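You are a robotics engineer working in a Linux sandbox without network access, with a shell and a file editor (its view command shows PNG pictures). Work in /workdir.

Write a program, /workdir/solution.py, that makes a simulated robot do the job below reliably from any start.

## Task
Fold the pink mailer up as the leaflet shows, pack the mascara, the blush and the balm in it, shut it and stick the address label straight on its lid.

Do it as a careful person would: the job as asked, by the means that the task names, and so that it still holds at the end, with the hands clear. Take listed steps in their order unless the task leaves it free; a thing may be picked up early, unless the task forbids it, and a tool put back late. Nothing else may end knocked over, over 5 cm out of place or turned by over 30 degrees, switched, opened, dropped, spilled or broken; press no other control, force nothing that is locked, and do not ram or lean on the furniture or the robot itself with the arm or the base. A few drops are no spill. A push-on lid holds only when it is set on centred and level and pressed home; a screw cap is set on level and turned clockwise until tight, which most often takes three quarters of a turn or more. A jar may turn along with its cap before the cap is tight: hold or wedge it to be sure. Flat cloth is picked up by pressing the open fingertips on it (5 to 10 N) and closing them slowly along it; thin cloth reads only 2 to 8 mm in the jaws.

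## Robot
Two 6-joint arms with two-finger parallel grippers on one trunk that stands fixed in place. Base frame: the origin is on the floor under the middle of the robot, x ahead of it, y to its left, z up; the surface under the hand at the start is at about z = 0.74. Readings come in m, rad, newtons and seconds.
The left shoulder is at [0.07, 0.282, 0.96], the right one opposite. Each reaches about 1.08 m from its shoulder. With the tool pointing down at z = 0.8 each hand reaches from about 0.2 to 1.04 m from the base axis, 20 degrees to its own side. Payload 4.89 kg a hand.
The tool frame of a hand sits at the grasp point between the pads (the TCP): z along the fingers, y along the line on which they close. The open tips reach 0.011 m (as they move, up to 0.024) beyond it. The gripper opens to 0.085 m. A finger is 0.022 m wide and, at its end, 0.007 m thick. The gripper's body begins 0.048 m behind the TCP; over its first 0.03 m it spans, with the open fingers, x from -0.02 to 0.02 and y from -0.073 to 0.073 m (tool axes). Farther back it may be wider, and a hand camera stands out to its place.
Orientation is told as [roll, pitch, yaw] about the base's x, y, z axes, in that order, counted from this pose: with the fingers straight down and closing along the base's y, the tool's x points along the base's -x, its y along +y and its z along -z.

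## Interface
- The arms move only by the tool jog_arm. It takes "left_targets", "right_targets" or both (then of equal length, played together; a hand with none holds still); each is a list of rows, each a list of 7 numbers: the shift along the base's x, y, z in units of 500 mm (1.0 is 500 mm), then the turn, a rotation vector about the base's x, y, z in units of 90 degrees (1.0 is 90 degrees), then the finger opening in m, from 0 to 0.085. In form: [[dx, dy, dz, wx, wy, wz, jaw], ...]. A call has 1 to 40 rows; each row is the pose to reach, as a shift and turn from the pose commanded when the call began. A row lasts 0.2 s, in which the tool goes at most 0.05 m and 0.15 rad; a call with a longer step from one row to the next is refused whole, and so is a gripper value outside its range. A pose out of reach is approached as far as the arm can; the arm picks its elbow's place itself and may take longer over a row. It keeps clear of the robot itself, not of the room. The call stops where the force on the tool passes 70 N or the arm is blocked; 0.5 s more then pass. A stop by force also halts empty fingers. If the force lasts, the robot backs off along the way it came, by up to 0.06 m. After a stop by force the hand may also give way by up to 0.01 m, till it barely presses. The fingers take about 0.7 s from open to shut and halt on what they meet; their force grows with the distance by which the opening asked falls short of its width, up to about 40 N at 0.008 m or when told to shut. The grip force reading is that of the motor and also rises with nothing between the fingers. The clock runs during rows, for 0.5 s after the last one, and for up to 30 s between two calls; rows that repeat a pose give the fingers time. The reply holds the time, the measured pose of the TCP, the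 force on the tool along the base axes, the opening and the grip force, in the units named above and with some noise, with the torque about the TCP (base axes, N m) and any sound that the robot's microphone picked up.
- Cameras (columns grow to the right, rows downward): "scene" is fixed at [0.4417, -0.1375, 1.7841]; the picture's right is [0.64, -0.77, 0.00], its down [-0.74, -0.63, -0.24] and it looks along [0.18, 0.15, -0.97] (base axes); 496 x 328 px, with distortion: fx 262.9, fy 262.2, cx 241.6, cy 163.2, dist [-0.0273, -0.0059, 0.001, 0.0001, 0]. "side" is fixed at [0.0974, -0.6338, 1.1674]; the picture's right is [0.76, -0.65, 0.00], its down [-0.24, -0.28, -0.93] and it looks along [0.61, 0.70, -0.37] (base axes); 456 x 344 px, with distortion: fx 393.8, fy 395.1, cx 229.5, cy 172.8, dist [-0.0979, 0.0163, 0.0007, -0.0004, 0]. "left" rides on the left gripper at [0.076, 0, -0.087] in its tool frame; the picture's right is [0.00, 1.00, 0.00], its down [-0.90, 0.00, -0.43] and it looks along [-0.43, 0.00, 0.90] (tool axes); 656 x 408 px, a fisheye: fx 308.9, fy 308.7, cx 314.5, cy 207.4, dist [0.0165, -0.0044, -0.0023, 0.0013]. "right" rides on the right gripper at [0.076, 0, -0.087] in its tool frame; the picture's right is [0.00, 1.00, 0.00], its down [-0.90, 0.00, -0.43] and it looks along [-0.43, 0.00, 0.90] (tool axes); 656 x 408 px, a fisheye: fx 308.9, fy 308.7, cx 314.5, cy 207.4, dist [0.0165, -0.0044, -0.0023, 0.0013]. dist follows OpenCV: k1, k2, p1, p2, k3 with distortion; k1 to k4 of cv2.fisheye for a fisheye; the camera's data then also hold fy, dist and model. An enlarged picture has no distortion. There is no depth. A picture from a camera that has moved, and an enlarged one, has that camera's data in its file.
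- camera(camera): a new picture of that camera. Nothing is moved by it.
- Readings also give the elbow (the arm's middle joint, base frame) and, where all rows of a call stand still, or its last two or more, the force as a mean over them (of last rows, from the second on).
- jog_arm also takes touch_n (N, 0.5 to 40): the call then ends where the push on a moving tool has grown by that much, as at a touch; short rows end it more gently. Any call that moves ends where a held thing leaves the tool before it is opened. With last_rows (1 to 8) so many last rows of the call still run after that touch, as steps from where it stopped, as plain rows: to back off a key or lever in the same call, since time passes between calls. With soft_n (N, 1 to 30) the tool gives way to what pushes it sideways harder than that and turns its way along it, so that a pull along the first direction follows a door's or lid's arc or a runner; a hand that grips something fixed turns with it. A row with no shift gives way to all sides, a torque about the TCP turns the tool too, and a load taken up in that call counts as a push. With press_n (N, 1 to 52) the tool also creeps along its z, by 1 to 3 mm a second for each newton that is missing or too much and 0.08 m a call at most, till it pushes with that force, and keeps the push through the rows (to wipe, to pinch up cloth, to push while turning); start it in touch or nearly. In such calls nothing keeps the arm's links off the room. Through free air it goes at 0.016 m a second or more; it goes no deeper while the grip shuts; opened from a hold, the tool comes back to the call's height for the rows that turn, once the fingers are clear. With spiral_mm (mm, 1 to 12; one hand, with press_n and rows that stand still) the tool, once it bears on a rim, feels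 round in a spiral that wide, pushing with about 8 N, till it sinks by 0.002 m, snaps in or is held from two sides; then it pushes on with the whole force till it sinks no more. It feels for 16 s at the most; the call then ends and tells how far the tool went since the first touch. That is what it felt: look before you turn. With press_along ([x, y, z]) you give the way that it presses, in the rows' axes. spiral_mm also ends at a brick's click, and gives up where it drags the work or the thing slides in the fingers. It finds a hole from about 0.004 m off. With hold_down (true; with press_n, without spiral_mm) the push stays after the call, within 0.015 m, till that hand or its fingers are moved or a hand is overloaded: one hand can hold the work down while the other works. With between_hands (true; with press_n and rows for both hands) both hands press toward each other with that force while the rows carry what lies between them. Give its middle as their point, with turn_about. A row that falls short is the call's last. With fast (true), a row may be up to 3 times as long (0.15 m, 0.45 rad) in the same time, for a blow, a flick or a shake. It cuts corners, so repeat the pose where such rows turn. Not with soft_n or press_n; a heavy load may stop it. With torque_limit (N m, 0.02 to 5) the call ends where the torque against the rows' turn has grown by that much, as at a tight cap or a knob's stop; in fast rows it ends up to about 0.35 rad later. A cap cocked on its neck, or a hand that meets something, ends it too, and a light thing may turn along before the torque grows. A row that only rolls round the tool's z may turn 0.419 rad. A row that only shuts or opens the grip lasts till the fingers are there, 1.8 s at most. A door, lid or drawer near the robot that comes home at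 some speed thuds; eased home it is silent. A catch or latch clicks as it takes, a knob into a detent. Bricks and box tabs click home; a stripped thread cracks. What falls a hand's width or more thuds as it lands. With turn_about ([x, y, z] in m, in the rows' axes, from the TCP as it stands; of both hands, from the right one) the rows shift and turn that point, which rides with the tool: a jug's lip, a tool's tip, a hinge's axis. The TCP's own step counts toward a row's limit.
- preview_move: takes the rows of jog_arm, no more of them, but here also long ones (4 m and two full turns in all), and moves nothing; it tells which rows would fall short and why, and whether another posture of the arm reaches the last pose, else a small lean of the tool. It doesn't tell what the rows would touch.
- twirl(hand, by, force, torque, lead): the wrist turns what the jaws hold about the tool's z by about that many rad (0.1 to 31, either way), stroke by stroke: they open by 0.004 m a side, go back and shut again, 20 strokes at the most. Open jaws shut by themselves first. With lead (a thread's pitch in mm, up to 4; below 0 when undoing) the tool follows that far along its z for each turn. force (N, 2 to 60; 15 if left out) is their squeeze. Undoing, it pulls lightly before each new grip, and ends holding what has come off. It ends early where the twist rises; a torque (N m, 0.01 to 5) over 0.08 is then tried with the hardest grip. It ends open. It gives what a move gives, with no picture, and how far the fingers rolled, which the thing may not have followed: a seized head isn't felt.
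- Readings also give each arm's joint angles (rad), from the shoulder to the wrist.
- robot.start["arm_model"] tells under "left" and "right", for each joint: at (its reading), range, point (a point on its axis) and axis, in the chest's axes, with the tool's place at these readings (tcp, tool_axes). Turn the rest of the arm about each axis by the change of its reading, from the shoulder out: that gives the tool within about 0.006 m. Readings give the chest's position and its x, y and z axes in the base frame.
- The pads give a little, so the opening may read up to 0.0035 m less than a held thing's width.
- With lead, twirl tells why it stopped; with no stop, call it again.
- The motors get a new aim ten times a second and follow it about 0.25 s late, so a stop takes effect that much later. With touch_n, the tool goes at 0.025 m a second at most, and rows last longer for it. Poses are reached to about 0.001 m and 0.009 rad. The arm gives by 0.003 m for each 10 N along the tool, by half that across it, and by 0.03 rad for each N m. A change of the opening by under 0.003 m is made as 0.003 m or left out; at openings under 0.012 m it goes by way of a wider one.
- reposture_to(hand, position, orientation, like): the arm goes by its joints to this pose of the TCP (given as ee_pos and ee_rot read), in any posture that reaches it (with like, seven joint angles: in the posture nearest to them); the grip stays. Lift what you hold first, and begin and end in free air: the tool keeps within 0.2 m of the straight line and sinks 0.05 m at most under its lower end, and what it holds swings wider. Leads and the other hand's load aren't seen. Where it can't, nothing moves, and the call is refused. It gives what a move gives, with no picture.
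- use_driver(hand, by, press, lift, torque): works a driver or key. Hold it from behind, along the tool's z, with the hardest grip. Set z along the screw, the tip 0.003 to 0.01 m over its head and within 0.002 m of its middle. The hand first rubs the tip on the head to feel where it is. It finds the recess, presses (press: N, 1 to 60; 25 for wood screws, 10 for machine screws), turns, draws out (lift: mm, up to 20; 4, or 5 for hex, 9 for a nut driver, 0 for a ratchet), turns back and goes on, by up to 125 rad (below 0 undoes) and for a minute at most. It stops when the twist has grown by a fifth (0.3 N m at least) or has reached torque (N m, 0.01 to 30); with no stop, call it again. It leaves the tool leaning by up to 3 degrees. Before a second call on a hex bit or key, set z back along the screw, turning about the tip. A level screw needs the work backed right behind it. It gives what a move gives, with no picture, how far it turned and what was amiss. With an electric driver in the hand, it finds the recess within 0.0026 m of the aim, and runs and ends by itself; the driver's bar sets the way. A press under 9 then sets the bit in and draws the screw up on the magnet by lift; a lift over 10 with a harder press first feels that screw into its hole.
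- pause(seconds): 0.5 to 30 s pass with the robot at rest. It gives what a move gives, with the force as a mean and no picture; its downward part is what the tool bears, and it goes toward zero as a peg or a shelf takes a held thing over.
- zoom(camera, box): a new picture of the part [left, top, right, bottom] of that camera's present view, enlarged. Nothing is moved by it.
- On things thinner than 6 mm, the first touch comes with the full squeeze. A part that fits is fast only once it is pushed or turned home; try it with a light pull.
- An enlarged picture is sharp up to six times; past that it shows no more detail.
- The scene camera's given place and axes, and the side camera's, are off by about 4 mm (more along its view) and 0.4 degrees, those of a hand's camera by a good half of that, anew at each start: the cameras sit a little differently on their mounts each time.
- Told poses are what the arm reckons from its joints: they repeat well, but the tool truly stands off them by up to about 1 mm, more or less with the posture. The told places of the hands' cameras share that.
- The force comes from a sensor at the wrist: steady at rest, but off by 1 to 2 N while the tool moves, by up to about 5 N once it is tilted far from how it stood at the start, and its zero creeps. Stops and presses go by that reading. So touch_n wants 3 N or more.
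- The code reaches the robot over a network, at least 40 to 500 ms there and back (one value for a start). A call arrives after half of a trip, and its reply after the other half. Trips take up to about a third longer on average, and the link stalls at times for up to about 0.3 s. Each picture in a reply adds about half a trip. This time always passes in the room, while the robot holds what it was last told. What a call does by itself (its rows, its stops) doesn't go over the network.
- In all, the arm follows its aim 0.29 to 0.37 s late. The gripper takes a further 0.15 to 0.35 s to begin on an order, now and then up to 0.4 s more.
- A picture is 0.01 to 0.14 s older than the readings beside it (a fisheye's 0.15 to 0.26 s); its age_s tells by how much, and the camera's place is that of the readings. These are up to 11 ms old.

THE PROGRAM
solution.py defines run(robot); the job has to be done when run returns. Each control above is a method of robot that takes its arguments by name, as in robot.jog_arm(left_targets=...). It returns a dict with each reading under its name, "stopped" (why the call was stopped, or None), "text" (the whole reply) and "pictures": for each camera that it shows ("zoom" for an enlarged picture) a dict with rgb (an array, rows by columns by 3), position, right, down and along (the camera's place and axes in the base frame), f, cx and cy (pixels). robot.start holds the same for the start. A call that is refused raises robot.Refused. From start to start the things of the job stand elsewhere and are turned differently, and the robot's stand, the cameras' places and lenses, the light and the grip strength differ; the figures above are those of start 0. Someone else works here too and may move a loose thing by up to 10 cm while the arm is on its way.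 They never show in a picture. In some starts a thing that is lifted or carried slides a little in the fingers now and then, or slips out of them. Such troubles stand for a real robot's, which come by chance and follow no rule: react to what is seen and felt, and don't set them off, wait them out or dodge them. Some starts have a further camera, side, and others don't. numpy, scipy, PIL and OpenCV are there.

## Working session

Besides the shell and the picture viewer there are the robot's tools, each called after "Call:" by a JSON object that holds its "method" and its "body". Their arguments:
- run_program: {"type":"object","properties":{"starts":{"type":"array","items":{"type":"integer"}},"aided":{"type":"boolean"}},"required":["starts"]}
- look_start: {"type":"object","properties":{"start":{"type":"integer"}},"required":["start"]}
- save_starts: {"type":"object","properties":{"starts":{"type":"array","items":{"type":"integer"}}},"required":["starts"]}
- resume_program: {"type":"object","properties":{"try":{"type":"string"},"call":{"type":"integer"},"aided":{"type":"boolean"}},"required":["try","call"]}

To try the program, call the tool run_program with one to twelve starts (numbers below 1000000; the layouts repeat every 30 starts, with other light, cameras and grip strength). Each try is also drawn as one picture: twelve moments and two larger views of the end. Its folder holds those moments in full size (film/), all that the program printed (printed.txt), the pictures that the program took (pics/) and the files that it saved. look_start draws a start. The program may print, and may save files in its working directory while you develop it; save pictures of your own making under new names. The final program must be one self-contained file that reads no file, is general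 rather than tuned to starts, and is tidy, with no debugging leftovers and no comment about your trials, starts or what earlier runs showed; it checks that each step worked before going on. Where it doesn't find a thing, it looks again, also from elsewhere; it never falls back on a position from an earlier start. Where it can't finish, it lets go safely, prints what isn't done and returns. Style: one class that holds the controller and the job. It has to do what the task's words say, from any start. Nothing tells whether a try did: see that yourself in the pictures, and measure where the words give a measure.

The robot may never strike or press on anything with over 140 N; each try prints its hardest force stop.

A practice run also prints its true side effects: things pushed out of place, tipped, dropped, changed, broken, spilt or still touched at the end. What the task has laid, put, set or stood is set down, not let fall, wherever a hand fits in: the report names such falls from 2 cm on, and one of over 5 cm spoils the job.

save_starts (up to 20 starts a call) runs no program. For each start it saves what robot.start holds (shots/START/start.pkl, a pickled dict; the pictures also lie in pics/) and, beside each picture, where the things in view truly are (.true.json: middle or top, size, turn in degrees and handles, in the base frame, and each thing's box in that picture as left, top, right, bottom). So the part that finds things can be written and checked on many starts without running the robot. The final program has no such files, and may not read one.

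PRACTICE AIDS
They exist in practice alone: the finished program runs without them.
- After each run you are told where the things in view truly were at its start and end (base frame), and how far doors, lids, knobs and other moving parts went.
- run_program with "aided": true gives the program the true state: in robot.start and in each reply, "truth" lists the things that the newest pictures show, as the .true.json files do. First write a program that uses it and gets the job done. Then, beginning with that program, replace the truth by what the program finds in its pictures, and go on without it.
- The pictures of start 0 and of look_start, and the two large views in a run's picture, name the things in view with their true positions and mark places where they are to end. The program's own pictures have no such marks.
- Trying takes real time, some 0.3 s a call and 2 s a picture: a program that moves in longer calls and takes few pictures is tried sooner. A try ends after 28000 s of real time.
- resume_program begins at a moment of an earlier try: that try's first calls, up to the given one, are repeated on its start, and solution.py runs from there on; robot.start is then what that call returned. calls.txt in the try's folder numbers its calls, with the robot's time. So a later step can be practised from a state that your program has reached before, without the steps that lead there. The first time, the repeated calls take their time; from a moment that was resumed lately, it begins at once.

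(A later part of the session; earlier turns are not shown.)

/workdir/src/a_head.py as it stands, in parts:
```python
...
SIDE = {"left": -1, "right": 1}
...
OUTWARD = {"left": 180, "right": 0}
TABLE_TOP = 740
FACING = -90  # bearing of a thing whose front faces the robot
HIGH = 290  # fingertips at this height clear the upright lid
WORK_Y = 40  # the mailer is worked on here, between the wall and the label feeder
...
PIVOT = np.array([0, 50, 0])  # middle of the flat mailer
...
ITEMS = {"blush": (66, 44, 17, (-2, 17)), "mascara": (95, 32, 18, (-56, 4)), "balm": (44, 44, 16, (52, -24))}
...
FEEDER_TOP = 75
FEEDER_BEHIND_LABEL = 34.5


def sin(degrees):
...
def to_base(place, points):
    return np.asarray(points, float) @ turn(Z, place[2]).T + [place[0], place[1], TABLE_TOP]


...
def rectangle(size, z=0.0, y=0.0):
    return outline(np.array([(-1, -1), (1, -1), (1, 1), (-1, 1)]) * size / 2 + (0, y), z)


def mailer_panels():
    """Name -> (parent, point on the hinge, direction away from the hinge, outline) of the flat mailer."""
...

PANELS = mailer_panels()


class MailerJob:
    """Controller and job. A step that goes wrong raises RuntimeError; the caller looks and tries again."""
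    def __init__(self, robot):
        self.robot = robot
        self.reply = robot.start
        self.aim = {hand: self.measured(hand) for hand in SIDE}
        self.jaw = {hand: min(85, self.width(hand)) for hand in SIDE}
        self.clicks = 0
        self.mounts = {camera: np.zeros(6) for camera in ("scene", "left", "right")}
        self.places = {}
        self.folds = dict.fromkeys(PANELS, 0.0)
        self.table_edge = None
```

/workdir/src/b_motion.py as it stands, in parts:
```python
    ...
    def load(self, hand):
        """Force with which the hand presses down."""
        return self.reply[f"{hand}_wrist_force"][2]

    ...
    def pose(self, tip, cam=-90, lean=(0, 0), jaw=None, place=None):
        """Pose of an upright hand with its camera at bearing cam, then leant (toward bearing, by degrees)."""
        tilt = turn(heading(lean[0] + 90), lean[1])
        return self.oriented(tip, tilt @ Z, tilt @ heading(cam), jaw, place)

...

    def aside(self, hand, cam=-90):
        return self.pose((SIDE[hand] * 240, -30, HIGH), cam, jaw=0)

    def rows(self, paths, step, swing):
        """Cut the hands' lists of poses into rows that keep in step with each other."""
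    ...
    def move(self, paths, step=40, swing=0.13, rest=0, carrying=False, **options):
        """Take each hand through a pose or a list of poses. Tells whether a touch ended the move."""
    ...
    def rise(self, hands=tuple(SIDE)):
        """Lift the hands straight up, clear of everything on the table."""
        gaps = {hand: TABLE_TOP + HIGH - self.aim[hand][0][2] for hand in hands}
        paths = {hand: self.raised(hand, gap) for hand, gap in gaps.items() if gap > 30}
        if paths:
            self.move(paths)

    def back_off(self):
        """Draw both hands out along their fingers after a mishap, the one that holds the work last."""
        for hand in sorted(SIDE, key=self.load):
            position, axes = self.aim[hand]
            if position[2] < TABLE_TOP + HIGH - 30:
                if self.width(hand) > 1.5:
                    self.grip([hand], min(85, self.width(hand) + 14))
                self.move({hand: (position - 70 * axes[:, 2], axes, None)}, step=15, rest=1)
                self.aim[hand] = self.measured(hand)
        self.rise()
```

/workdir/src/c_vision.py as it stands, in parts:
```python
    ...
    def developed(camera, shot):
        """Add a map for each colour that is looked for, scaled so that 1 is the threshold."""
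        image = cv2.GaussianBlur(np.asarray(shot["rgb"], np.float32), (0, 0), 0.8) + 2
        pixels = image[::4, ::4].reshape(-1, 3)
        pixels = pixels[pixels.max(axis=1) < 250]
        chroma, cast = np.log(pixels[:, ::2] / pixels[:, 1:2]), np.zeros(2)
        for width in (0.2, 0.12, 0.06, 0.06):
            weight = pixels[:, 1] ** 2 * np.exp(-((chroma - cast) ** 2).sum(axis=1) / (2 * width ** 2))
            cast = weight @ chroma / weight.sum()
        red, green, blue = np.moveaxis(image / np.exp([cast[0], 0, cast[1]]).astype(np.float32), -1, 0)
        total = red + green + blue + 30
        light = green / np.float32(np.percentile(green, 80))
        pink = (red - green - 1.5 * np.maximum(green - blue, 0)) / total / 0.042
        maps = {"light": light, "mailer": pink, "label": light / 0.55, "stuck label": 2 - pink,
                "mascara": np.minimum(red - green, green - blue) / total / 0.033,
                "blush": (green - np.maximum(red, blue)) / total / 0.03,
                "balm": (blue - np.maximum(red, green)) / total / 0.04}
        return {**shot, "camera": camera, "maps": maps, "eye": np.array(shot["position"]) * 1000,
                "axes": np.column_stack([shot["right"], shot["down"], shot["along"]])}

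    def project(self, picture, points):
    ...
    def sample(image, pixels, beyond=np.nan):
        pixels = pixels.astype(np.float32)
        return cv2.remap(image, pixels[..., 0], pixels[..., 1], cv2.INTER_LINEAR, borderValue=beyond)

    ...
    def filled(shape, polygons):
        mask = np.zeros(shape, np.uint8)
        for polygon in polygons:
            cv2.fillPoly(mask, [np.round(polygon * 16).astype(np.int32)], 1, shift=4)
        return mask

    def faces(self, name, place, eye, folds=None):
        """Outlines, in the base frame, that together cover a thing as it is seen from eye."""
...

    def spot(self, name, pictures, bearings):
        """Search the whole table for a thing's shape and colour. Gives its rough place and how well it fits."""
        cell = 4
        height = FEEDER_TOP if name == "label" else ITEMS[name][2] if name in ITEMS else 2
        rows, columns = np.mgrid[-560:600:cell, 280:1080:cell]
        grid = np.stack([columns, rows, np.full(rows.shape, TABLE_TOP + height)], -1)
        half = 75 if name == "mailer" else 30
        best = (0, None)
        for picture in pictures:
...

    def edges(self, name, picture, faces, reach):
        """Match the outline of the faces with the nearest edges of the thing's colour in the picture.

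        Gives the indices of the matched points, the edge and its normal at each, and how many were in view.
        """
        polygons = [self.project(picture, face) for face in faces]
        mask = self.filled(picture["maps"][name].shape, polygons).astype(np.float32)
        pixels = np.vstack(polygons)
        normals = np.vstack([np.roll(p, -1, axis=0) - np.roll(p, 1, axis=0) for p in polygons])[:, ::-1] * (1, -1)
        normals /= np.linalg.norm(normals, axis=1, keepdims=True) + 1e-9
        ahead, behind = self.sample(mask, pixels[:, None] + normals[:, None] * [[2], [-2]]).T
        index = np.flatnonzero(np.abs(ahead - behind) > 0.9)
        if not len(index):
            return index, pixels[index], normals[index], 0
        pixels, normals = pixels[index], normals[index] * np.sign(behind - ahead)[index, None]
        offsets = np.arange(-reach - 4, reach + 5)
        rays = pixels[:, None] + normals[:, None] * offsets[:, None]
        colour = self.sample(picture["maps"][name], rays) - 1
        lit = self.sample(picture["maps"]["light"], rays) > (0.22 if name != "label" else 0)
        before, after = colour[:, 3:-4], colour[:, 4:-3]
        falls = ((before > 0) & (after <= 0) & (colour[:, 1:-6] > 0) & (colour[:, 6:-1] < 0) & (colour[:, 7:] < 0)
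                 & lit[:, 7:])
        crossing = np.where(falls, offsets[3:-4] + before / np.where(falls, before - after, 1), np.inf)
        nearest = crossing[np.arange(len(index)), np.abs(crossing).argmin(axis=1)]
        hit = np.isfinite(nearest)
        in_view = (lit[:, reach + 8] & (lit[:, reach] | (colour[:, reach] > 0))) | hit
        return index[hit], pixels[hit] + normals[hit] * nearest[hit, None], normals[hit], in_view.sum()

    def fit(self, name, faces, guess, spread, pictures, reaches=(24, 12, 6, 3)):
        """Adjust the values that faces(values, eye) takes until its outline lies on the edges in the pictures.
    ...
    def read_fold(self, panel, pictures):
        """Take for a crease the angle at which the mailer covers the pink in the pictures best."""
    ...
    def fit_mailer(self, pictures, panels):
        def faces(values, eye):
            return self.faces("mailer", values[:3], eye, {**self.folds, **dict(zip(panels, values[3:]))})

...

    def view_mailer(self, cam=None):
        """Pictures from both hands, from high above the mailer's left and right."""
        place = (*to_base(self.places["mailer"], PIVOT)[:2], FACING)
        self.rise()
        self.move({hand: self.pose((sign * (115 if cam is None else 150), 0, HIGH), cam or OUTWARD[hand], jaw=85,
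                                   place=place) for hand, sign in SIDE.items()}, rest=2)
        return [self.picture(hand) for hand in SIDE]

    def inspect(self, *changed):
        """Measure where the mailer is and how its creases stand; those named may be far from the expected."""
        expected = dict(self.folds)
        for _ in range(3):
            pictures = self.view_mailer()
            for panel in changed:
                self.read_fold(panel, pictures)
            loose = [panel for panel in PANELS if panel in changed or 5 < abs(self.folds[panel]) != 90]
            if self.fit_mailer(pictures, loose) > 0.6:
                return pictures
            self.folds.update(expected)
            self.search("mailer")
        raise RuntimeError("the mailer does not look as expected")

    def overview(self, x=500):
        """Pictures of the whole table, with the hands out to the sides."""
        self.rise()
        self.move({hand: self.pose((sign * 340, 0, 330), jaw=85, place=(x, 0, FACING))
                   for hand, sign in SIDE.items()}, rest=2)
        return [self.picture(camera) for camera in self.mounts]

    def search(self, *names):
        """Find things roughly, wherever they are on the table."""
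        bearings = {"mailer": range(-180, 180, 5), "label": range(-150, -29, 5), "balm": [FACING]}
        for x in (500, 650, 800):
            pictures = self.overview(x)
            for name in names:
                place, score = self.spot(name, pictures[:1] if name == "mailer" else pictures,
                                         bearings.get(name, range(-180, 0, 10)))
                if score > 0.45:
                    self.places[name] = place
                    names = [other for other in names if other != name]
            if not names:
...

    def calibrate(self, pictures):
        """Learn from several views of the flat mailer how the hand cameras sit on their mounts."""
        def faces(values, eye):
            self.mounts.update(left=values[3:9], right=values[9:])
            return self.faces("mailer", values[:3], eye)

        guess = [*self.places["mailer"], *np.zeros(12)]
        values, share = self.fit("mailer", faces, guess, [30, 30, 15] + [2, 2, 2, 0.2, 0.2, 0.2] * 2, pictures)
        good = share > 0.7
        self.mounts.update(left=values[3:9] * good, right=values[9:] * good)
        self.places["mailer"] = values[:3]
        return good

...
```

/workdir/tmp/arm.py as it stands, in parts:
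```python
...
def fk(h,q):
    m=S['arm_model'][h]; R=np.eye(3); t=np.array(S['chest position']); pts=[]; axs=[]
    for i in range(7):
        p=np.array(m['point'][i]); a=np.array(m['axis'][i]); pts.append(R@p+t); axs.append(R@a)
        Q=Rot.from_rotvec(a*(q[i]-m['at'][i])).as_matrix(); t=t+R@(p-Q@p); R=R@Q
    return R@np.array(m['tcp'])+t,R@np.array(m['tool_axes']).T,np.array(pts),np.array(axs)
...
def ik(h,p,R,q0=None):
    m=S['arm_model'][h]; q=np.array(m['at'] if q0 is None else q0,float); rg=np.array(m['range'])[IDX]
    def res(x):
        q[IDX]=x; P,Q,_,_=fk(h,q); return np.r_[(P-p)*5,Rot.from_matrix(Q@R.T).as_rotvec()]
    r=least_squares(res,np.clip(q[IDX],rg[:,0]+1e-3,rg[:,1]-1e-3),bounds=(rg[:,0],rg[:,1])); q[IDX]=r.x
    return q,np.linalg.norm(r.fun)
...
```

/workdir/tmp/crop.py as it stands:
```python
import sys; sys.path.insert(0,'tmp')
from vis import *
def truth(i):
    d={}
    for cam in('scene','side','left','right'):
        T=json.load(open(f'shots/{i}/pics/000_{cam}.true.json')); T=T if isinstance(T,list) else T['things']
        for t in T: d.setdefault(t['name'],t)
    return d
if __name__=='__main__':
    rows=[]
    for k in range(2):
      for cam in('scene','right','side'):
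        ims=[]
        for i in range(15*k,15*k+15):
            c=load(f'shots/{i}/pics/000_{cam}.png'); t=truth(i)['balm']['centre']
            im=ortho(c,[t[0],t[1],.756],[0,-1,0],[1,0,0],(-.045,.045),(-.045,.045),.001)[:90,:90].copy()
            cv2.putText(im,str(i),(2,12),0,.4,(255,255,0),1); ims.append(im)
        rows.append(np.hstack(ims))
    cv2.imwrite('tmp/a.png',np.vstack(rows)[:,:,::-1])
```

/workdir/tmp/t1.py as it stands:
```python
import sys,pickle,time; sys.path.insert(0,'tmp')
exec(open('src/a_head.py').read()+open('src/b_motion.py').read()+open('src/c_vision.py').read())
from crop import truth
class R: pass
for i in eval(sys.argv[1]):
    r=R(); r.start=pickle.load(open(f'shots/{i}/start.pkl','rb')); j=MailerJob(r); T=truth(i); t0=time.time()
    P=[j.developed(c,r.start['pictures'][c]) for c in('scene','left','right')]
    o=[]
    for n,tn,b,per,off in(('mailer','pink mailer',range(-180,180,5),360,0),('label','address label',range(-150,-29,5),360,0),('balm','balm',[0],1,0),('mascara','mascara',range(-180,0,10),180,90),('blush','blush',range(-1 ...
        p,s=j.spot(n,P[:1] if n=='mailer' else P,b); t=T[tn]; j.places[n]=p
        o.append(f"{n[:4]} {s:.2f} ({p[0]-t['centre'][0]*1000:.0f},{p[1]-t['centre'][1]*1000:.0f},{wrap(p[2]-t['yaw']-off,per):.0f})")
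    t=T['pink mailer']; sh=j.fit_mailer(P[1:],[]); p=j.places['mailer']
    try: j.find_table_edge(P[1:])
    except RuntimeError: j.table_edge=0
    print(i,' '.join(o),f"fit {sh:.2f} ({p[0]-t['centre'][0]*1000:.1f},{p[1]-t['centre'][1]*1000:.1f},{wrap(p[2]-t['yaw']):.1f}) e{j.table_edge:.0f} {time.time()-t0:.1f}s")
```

View /workdir/tmp/a.png

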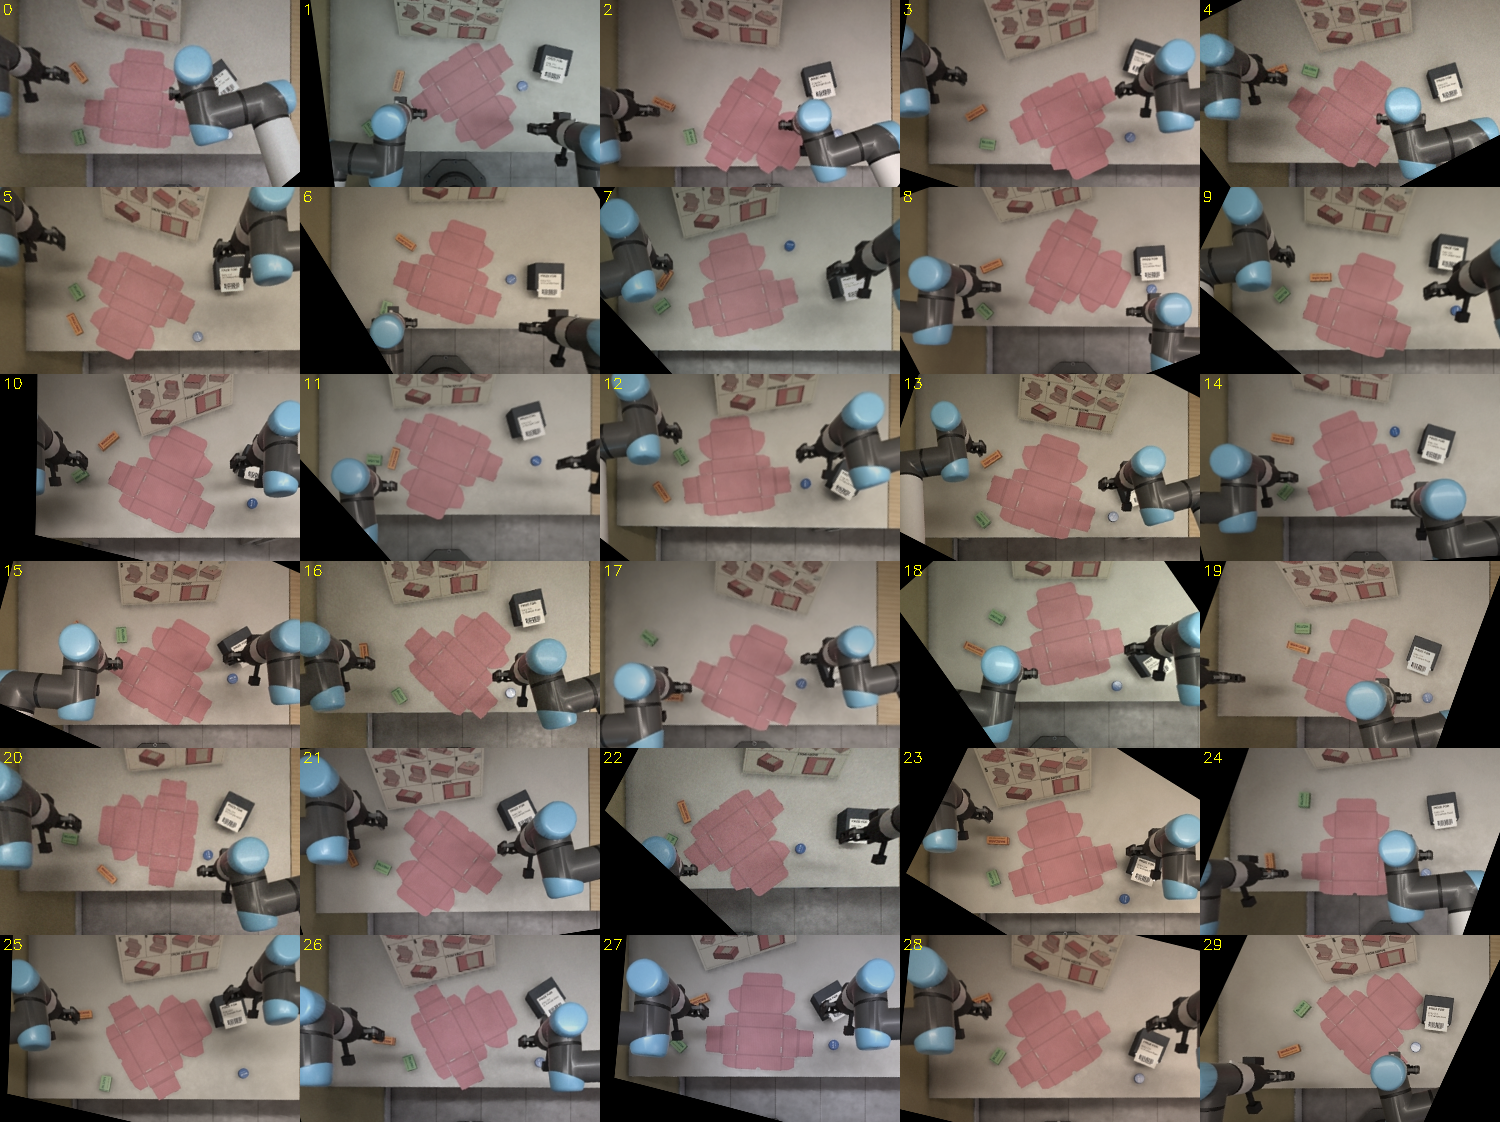

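```bash
cd /workdir; python3 - <<'E'
import re
s=open('src/c_vision.py').read()
a=s.index('    def spot('); b=s.index('    def edges(')
new='''    def spot(self, name, pictures):
        """Search the whole table for a thing's shape and colour. Gives its rough place and how well it fits."""
        cell = 4
        height = FEEDER_TOP if name == "label" else ITEMS[name][2] if name in ITEMS else 2
        rows, columns = np.mgrid[-560:600:cell, 280:1080:cell]
        grid = np.stack([columns, rows, np.full(rows.shape, TABLE_TOP + height)], -1)
        half = 75 if name == "mailer" else 30
        size = (2 * half + 1,) * 2
        best = (0, None)
        for picture in pictures:
            eye = picture["eye"]
            found = np.clip(self.sample(picture["maps"][name], self.project(picture, grid)) - 0.5, 0, 1)
            found = np.nan_to_num(found, nan=0.5 * (name == "label"))
            near = self.places.get(name, eye)[:2] if name == "mailer" else eye[:2]
            for bearing in BEARINGS.get(name, range(-180, 0, 10)):
                shadows = [eye + (face - eye) * (TABLE_TOP + height - eye[2]) / (face[:, 2:] - eye[2])
                           for face in self.faces(name, (*near, bearing), eye)]
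                inside = self.filled(size, [(face[:, :2] - near) / cell + half for face in shadows])
                if name == "label":
                    around = [self.filled(size, [to_base((0, 0, bearing), rim)[:, :2] / cell + half])
                              for rim in FEEDER_RIMS]
                else:
                    around = [cv2.dilate(inside, np.ones((9, 9), np.uint8)) > inside]
                means = [cv2.filter2D(found, -1, np.float32(area / area.sum()), borderType=cv2.BORDER_REPLICATE)
                         for area in (inside, *around)]
                score = means[0] - np.max(means[1:], axis=0)
                index = np.unravel_index(score.argmax(), score.shape)
                if score[index] > best[0]:
                    best = score[index], np.array([*grid[index][:2], bearing], float)
        return best[1], best[0]

'''
open('src/c_vision.py','w').write(s[:a]+new+s[b:])
h=open('src/a_head.py').read()
h=h.replace('''FEEDER_BEHIND_LABEL = 34.5
''','''FEEDER_BEHIND_LABEL = 34.5
BEARINGS = {"mailer": range(-180, 180, 5), "label": range(-150, -29, 5), "balm": [FACING]}
''')
h=h.replace('''PANELS = mailer_panels()
''','''PANELS = mailer_panels()
# The parts of the feeder's black top that show to the left of the label, to its right and behind it.
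FEEDER_RIMS = [rectangle((6, 100), y=35) - 53 * X, rectangle((6, 100), y=35) + 53 * X, rectangle((110, 34), y=71)]
''')
open('src/a_head.py','w').write(h)
t=open('tmp/t1.py').read().replace("P,b)","P)")
open('tmp/t1.py','w').write(t)
E
python3 tmp/t1.py 'range(30)' | cut -c1-75
```

```text
0 mail 0.91 (-3,-5,1) labe 0.63 (-7,1,3) balm 0.77 (-3,4,0) masc 0.86 (-10,
1 mail 0.87 (4,-5,2) labe 0.67 (203,-39,13) balm 0.90 (-2,5,0) masc 0.85 (-
2 mail 0.90 (-12,-2,1) labe 0.70 (180,-53,-58) balm 0.89 (0,1,0) masc 0.82 
3 mail 0.94 (2,-5,-1) labe 0.68 (-3,1,-2) balm 0.87 (0,-1,0) masc 0.88 (-1,
4 mail 0.93 (7,0,-1) labe 0.69 (289,772,3) balm 0.74 (-5,4,0) masc 0.85 (-1
5 mail 0.94 (4,7,0) labe 0.69 (-1,0,1) balm 0.77 (2,3,0) masc 0.90 (2,4,3) 
6 mail 0.93 (-1,-7,-2) labe 0.76 (-316,-110,1) balm 0.92 (-4,-3,0) masc 0.8
7 mail 0.94 (7,-6,1) labe 0.68 (-5,9,-29) balm 0.93 (-11,-3,0) masc 0.85 (-
8 mail 0.93 (7,5,1) labe 0.66 (229,-112,-49) balm 0.91 (-4,2,0) masc 0.87 (
9 mail 0.91 (6,-10,-2) labe 0.71 (-190,-129,24) balm 0.89 (-5,1,0) masc 0.8
10 mail 0.96 (2,-2,1) labe 0.73 (-6,-3,1) balm 0.93 (2,-3,0) masc 0.91 (-6,
11 mail 0.90 (5,-5,2) labe 0.71 (-3,4,-1) balm 0.91 (2,-3,0) masc 0.84 (-8,
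12 mail 0.93 (0,2,-2) labe 0.64 (62,136,-26) balm 0.91 (-3,3,0) masc 0.86 (
13 mail 0.90 (6,7,-2) labe 0.72 (428,-34,-30) balm 0.66 (5,6,0) masc 0.87 (
14 mail 0.92 (-2,1,-1) labe 0.67 (232,-59,17) balm 0.91 (-2,2,0) masc 0.89 
15 mail 0.95 (2,-4,0) labe 0.71 (-5,0,5) balm 0.92 (-9,8,0) masc 0.60 (-15,
16 mail 0.93 (7,-1,-1) labe 0.62 (3,2,3) balm 0.82 (0,1,0) masc 0.87 (-3,1,
17 mail 0.93 (2,3,-1) labe 0.67 (365,-4,-24) balm 0.90 (0,1,0) masc 0.81 (-
18 mail 0.90 (4,-5,2) labe 0.59 (-3,0,0) balm 0.94 (1,1,0) masc 0.89 (-4,-8
19 mail 0.71 (-12,-4,0) labe 0.60 (-2,-1,0) balm 0.88 (-14,0,0) masc 0.86 (
20 mail 0.90 (-4,-6,3) labe 0.75 (161,-60,27) balm 0.91 (-4,-6,0) masc 0.90
21 mail 0.91 (2,3,-1) labe 0.62 (-9,1,-1) balm 0.92 (-7,1,0) masc 0.91 (-1,
22 mail 0.94 (10,7,-1) labe 0.61 (181,881,54) balm 0.92 (-6,-2,0) masc 0.90
23 mail 0.95 (-4,-2,-1) labe 0.75 (-3,4,-1) balm 0.90 (-5,-4,0) masc 0.88 (
24 mail 0.82 (-11,-6,1) labe 0.65 (197,-30,-8) balm 0.91 (1,5,0) masc 0.91 
25 mail 0.93 (-1,0,1) labe 0.75 (-3,-2,-1) balm 0.91 (-1,5,0) masc 0.85 (-3
26 mail 0.90 (6,1,-2) labe 0.73 (158,-39,-34) balm 0.79 (1,-1,0) masc 0.84 
27 mail 0.89 (-2,4,-2) labe 0.62 (-82,15,-51) balm 0.91 (-2,0,0) masc 0.84 
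28 mail 0.90 (4,3,-2) labe 0.64 (125,717,62) balm 0.89 (-2,-2,0) masc 0.86 
29 mail 0.87 (-3,-3,2) labe 0.66 (269,696,7) balm 0.93 (-4,5,0) masc 0.89 (
```

```bash
cd /workdir; python3 - <<'E'
import cv2,numpy as np
ims=[cv2.imread(f'shots/{i}/pics/000_{c}.png') for i,c in((1,'right'),(4,'left'),(13,'right'),(26,'right'))]
cv2.imwrite('tmp/a.png',np.vstack([np.hstack(ims[:2]),np.hstack(ims[2:])]))
E
```

```text
(no output)
```

View /workdir/tmp/a.png

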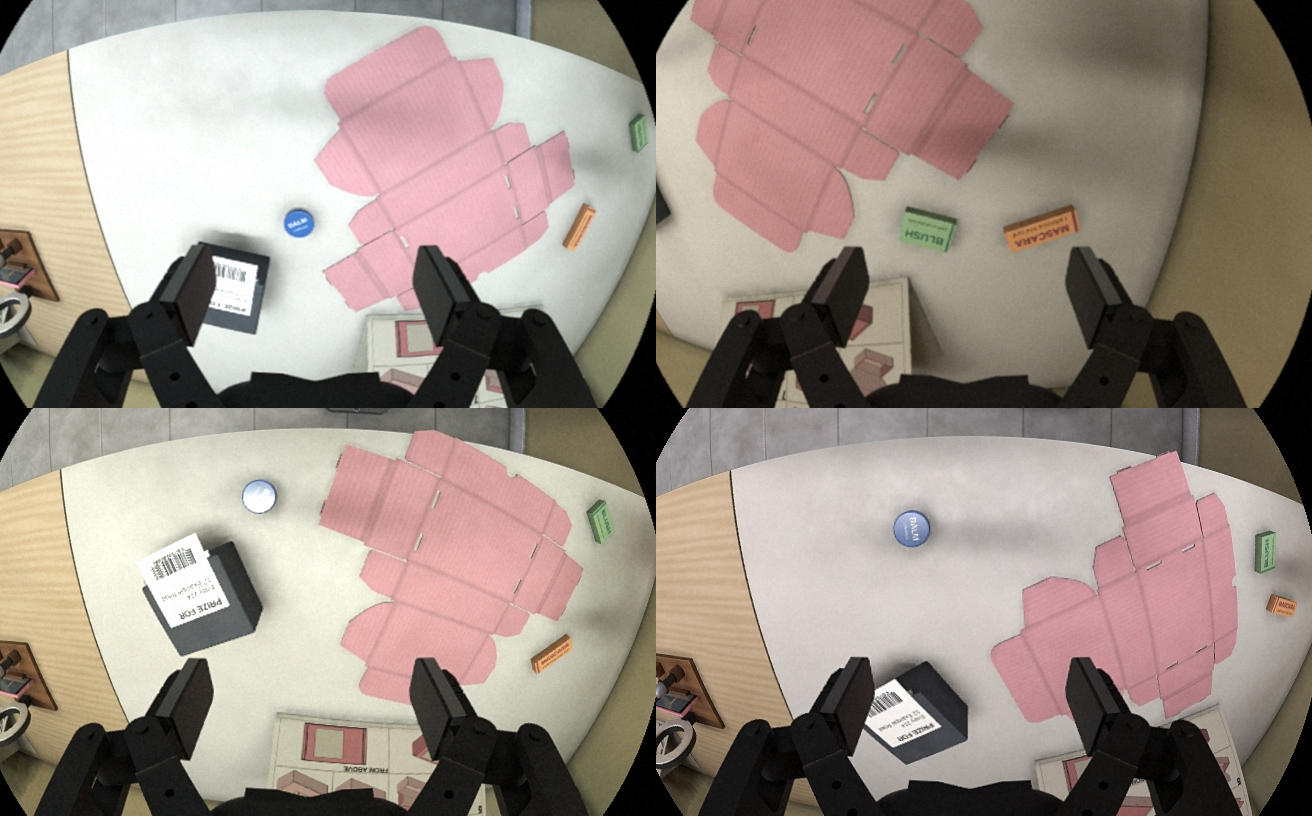

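```bash
cd /workdir; python3 - <<'E'
s=open('src/c_vision.py').read()
s=s.replace('''        return {**shot, "camera": camera,''','''        # The gap between the black fingers would pass for the label on its black feeder.
        maps["label"][int(shot["cy"] + 0.1 * shot["f"]):] = np.nan
        return {**shot, "camera": camera,''')
s=s.replace("np.mgrid[-560:600:cell","np.mgrid[-520:600:cell")
a=s.index('    def view_mailer('); b=s.index('    def calibrate(')
new='''    def view_mailer(self, cam=None):
        """Pictures from both hands, from high above the mailer's left and right."""
        place = (*to_base(self.places["mailer"], PIVOT)[:2], FACING)
        self.rise()
        self.move({hand: self.pose((sign * (115 if cam is None else 150), 0, HIGH), cam or OUTWARD[hand], jaw=85,
                                   place=place) for hand, sign in SIDE.items()}, rest=2)
        return [self.picture(hand) for hand in SIDE]

    def expect(self, folds):
        """Note the angles at which a step is meant to leave creases; the next look checks them."""
        self.folds.update(folds)
        self.unchecked += [panel for panel in folds if panel not in self.unchecked]

    def look(self):
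        """Measure where the mailer is and how its creases stand, unless nothing has moved since the last look."""
        if self.reply is self.last_look[0]:
            return self.last_look[1]
        expected = dict(self.folds)
        for _ in range(3):
            pictures = self.view_mailer()
            for panel in self.unchecked:
                self.read_fold(panel, pictures)
            loose = [panel for panel in PANELS if panel in self.unchecked or 5 < abs(self.folds[panel]) != 90]
            if self.fit_mailer(pictures, loose) > 0.6:
                self.unchecked, self.last_look = [], (self.reply, pictures)
                return pictures
            self.folds.update(expected)
            self.search("mailer")
        raise RuntimeError("the mailer does not look as expected")

    def folded(self, least, *panels):
        self.look()
        return all(self.folds[panel] >= least for panel in panels)

    def search(self, *names):
        """Find things roughly, with the fixed camera and with the hands out to the sides."""
        self.rise()
        for x in (620, 790, 500):
            self.move({hand: self.pose((sign * 330, 0, 330), jaw=85, place=(x, 0, FACING))
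                       for hand, sign in SIDE.items()}, rest=2)
            pictures = [self.picture(camera) for camera in self.mounts]
            for name in names:
                place, score = self.spot(name, {"mailer": pictures[:1], "label": pictures[1:]}.get(name, pictures))
                if score > 0.5:
                    self.places[name] = place
                    names = [other for other in names if other != name]
            if not names:
                return
        raise RuntimeError("not found: " + ", ".join(names))

    def locate(self, name):
        """Measure a cosmetic or the label from close by. Gives the hand that then hovers over it."""
        for _ in range(4):
            before = self.places[name]
            hand = "left" if before[1] > self.work_y else "right"
            height = 210 if name == "label" else 105
            self.make_way()
            self.move({hand: [self.pose((0, -40, z), jaw=85, place=before) for z in (HIGH, height)]}, rest=2)
            picture = self.picture(hand)
            place, score = self.spot(name, [picture])
            if score < 0.45:
                self.search(name)
                continue
            self.places[name], share = self.fit(name, lambda values, eye: self.faces(name, values, eye), place,
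                                                [10, 10, 10], [picture], (12, 6, 3))
            if share > 0.5 and np.linalg.norm(self.places[name][:2] - before[:2]) < 30:
                return hand
        raise RuntimeError(f"the {name} cannot be made out")

'''
open('src/c_vision.py','w').write(s[:a]+new+s[b:])
h=open('src/a_head.py').read()
h=h.replace('''        self.table_edge = None
''','''        self.unchecked = []
        self.last_look = (None, [])
        self.table_edge = None
        self.work_y = WORK_Y
''')
open('src/a_head.py','w').write(h)
m=open('src/b_motion.py').read()
m=m.replace('''    def aside(self, hand, cam=-90):
        return self.pose((SIDE[hand] * 240, -30, HIGH), cam, jaw=0)

''','')
m=m.replace('''    def back_off(self):''','''    def make_way(self):
        """Take both hands high up to the sides of the work place, with their cameras toward the robot."""
        place = (max(500, self.places["mailer"][0]), self.work_y, FACING)
        self.rise()
        self.move({hand: self.pose((sign * 240, 0, HIGH), place=place) for hand, sign in SIDE.items()})

    def back_off(self):''')
open('src/b_motion.py','w').write(m)
t=open('tmp/t1.py').read().replace("P[:1] if n=='mailer' else P","P[:1] if n=='mailer' else P[1:] if n=='label' else P")
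open('tmp/t1.py','w').write(t)
E
python3 tmp/t1.py 'range(30)' | cut -c1-55 | awk '{printf "%s %s %s | ", $1,$6,$7}'
cat > tmp/t2.py <<'E'
import sys; sys.path.insert(0,'tmp')
exec(open('src/a_head.py').read()+open('src/b_motion.py').read()+open('src/c_vision.py').read())
from crop import truth
from arm import ik,fk
class R: pass
import pickle
r=R(); r.start=pickle.load(open('shots/0/start.pkl','rb')); j=MailerJob(r)
print(np.round(r.start['arm_model']['right']['range'],2).tolist())
for i in range(30):
    t=truth(i)['address label']; pl=(t['centre'][0]*1000,t['centre'][1]*1000,t['yaw']); o=[]
    for le in (65,50):
        q=None
        for l in np.linspace(0,le,6):
            p,A,_=j.pose((0,-70,81),0,(-90,l),place=pl); q,e=ik('right',p/1000,A,q)
        pts=fk('right',q)[2]
        o.append(f"le{le} e{e:.3f} q{np.round(q[[0,1,3,4,5,6]],1).tolist()} w1{np.round(pts[4]*1000).tolist()}")
    if pl[0]<700: print(i,np.round(pl),*o)
E
python3 tmp/t2.py
```

```text
0 0.41 (-35,-27,23) | 1 0.38 (-121,121,-47) | 2 0.38 (-56,247,-53) | 3 0.34 (-47,201,-22) | 4 0.38 (25,264,-72) | 5 0.69 (-1,0,1) | 6 0.40 (-84,218,-54) | 7 0.58 (-9,1,1) | 8 0.42 (-115,156,-54) | 9 0.41 (-22,239,-41) | 10 0.41 (10,241,-39) | 11 0.38 (-195,156,-56) | 12 0.60 (-2,-4,-1) | 13 0.55 (-4,-2,5) | 14 0.37 (-108,193,-38) | 15 0.42 (-29,-28,30) | 16 0.37 (-201,814,43) | 17 0.61 (-3,0,1) | 18 0.59 (-3,0,0) | 19 0.43 (-6,227,-35) | 20 0.46 (-119,84,-8) | 21 0.41 (-5,-7,29) | 22 0.39 (-35,-15,59) | 23 0.66 (-3,0,-1) | 24 0.36 (-155,138,-48) | 25 0.52 (-3,-2,4) | 26 0.33 (-126,681,11) | 27 0.41 (-26,-25,29) | 28 0.62 (-7,1,2) | 29 0.36 (-107,-16,-33) | [[-2.97, 2.97], [-1.66, 1.95], [0.0, 0.0], [0.03, 2.86], [-1.15, 4.76], [-2.97, 2.97], [-3.05, 3.05]]
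5 [ 681. -284.  -86.] le65 e0.000 q[-0.1, 0.9, 2.4, 4.4, 1.4, -1.6] w1[320.0, -430.0, 843.0] le50 e0.000 q[-0.0, 0.6, 2.4, 3.9, 1.5, -1.6] w1[337.0, -427.0, 916.0]
6 [ 684. -326.  -91.] le65 e0.000 q[-0.1, 0.9, 2.4, 4.5, 1.5, -1.6] w1[317.0, -442.0, 843.0] le50 e0.000 q[-0.1, 0.6, 2.5, 3.9, 1.5, -1.6] w1[333.0, -441.0, 916.0]
7 [ 653. -345.  -76.] le65 e0.000 q[-0.5, 0.9, 2.6, 4.5, 0.9, -1.9] w1[246.0, -509.0, 849.0] le50 e0.000 q[-0.4, 0.6, 2.6, 3.9, 1.1, -2.0] w1[272.0, -501.0, 923.0]
10 [ 670. -381. -101.] le65 e0.000 q[-0.1, 0.9, 2.5, 4.5, 1.6, -1.5] w1[307.0, -443.0, 843.0] le50 e0.000 q[-0.1, 0.6, 2.5, 4.0, 1.6, -1.5] w1[321.0, -446.0, 916.0]
12 [ 618. -328. -119.] le65 e0.000 q[0.3, 0.8, 2.4, 4.2, 2.3, -1.1] w1[334.0, -316.0, 852.0] le50 e0.000 q[0.3, 0.6, 2.4, 3.7, 2.1, -1.0] w1[338.0, -338.0, 927.0]
13 [ 580. -310.  -70.] le65 e0.000 q[-0.6, 1.1, 2.8, 4.8, 0.7, -2.1] w1[163.0, -484.0, 856.0] le50 e0.000 q[-0.5, 0.6, 2.8, 4.1, 1.0, -2.2] w1[196.0, -482.0, 929.0]
17 [ 619. -312.  -71.] le65 e0.000 q[-0.5, 1.0, 2.6, 4.6, 0.8, -2.0] w1[213.0, -497.0, 851.0] le50 e0.000 q[-0.4, 0.6, 2.7, 4.0, 1.0, -2.1] w1[242.0, -489.0, 926.0]
18 [ 647. -380.  -55.] le65 e0.000 q[-0.8, 0.7, 2.5, 3.6, 0.5, -2.7] w1[237.0, -584.0, 897.0] le50 e0.000 q[-0.7, 0.4, 2.5, 3.3, 0.7, -2.7] w1[270.0, -578.0, 960.0]
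19 [ 686. -251. -110.] le65 e0.000 q[0.4, 0.9, 2.2, 4.1, 2.2, -1.2] w1[391.0, -282.0, 849.0] le50 e0.000 q[0.3, 0.6, 2.2, 3.6, 2.1, -1.1] w1[399.0, -301.0, 924.0]
23 [ 571. -328. -109.] le65 e0.000 q[0.2, 0.9, 2.6, 4.5, 2.1, -1.3] w1[261.0, -362.0, 846.0] le50 e0.000 q[0.2, 0.6, 2.6, 4.0, 2.0, -1.2] w1[266.0, -376.0, 920.0]
28 [ 579. -341. -112.] le65 e0.000 q[0.2, 0.9, 2.5, 4.5, 2.1, -1.3] w1[273.0, -360.0, 847.0] le50 e0.000 q[0.2, 0.6, 2.6, 4.0, 2.0, -1.2] w1[278.0, -375.0, 921.0]
```

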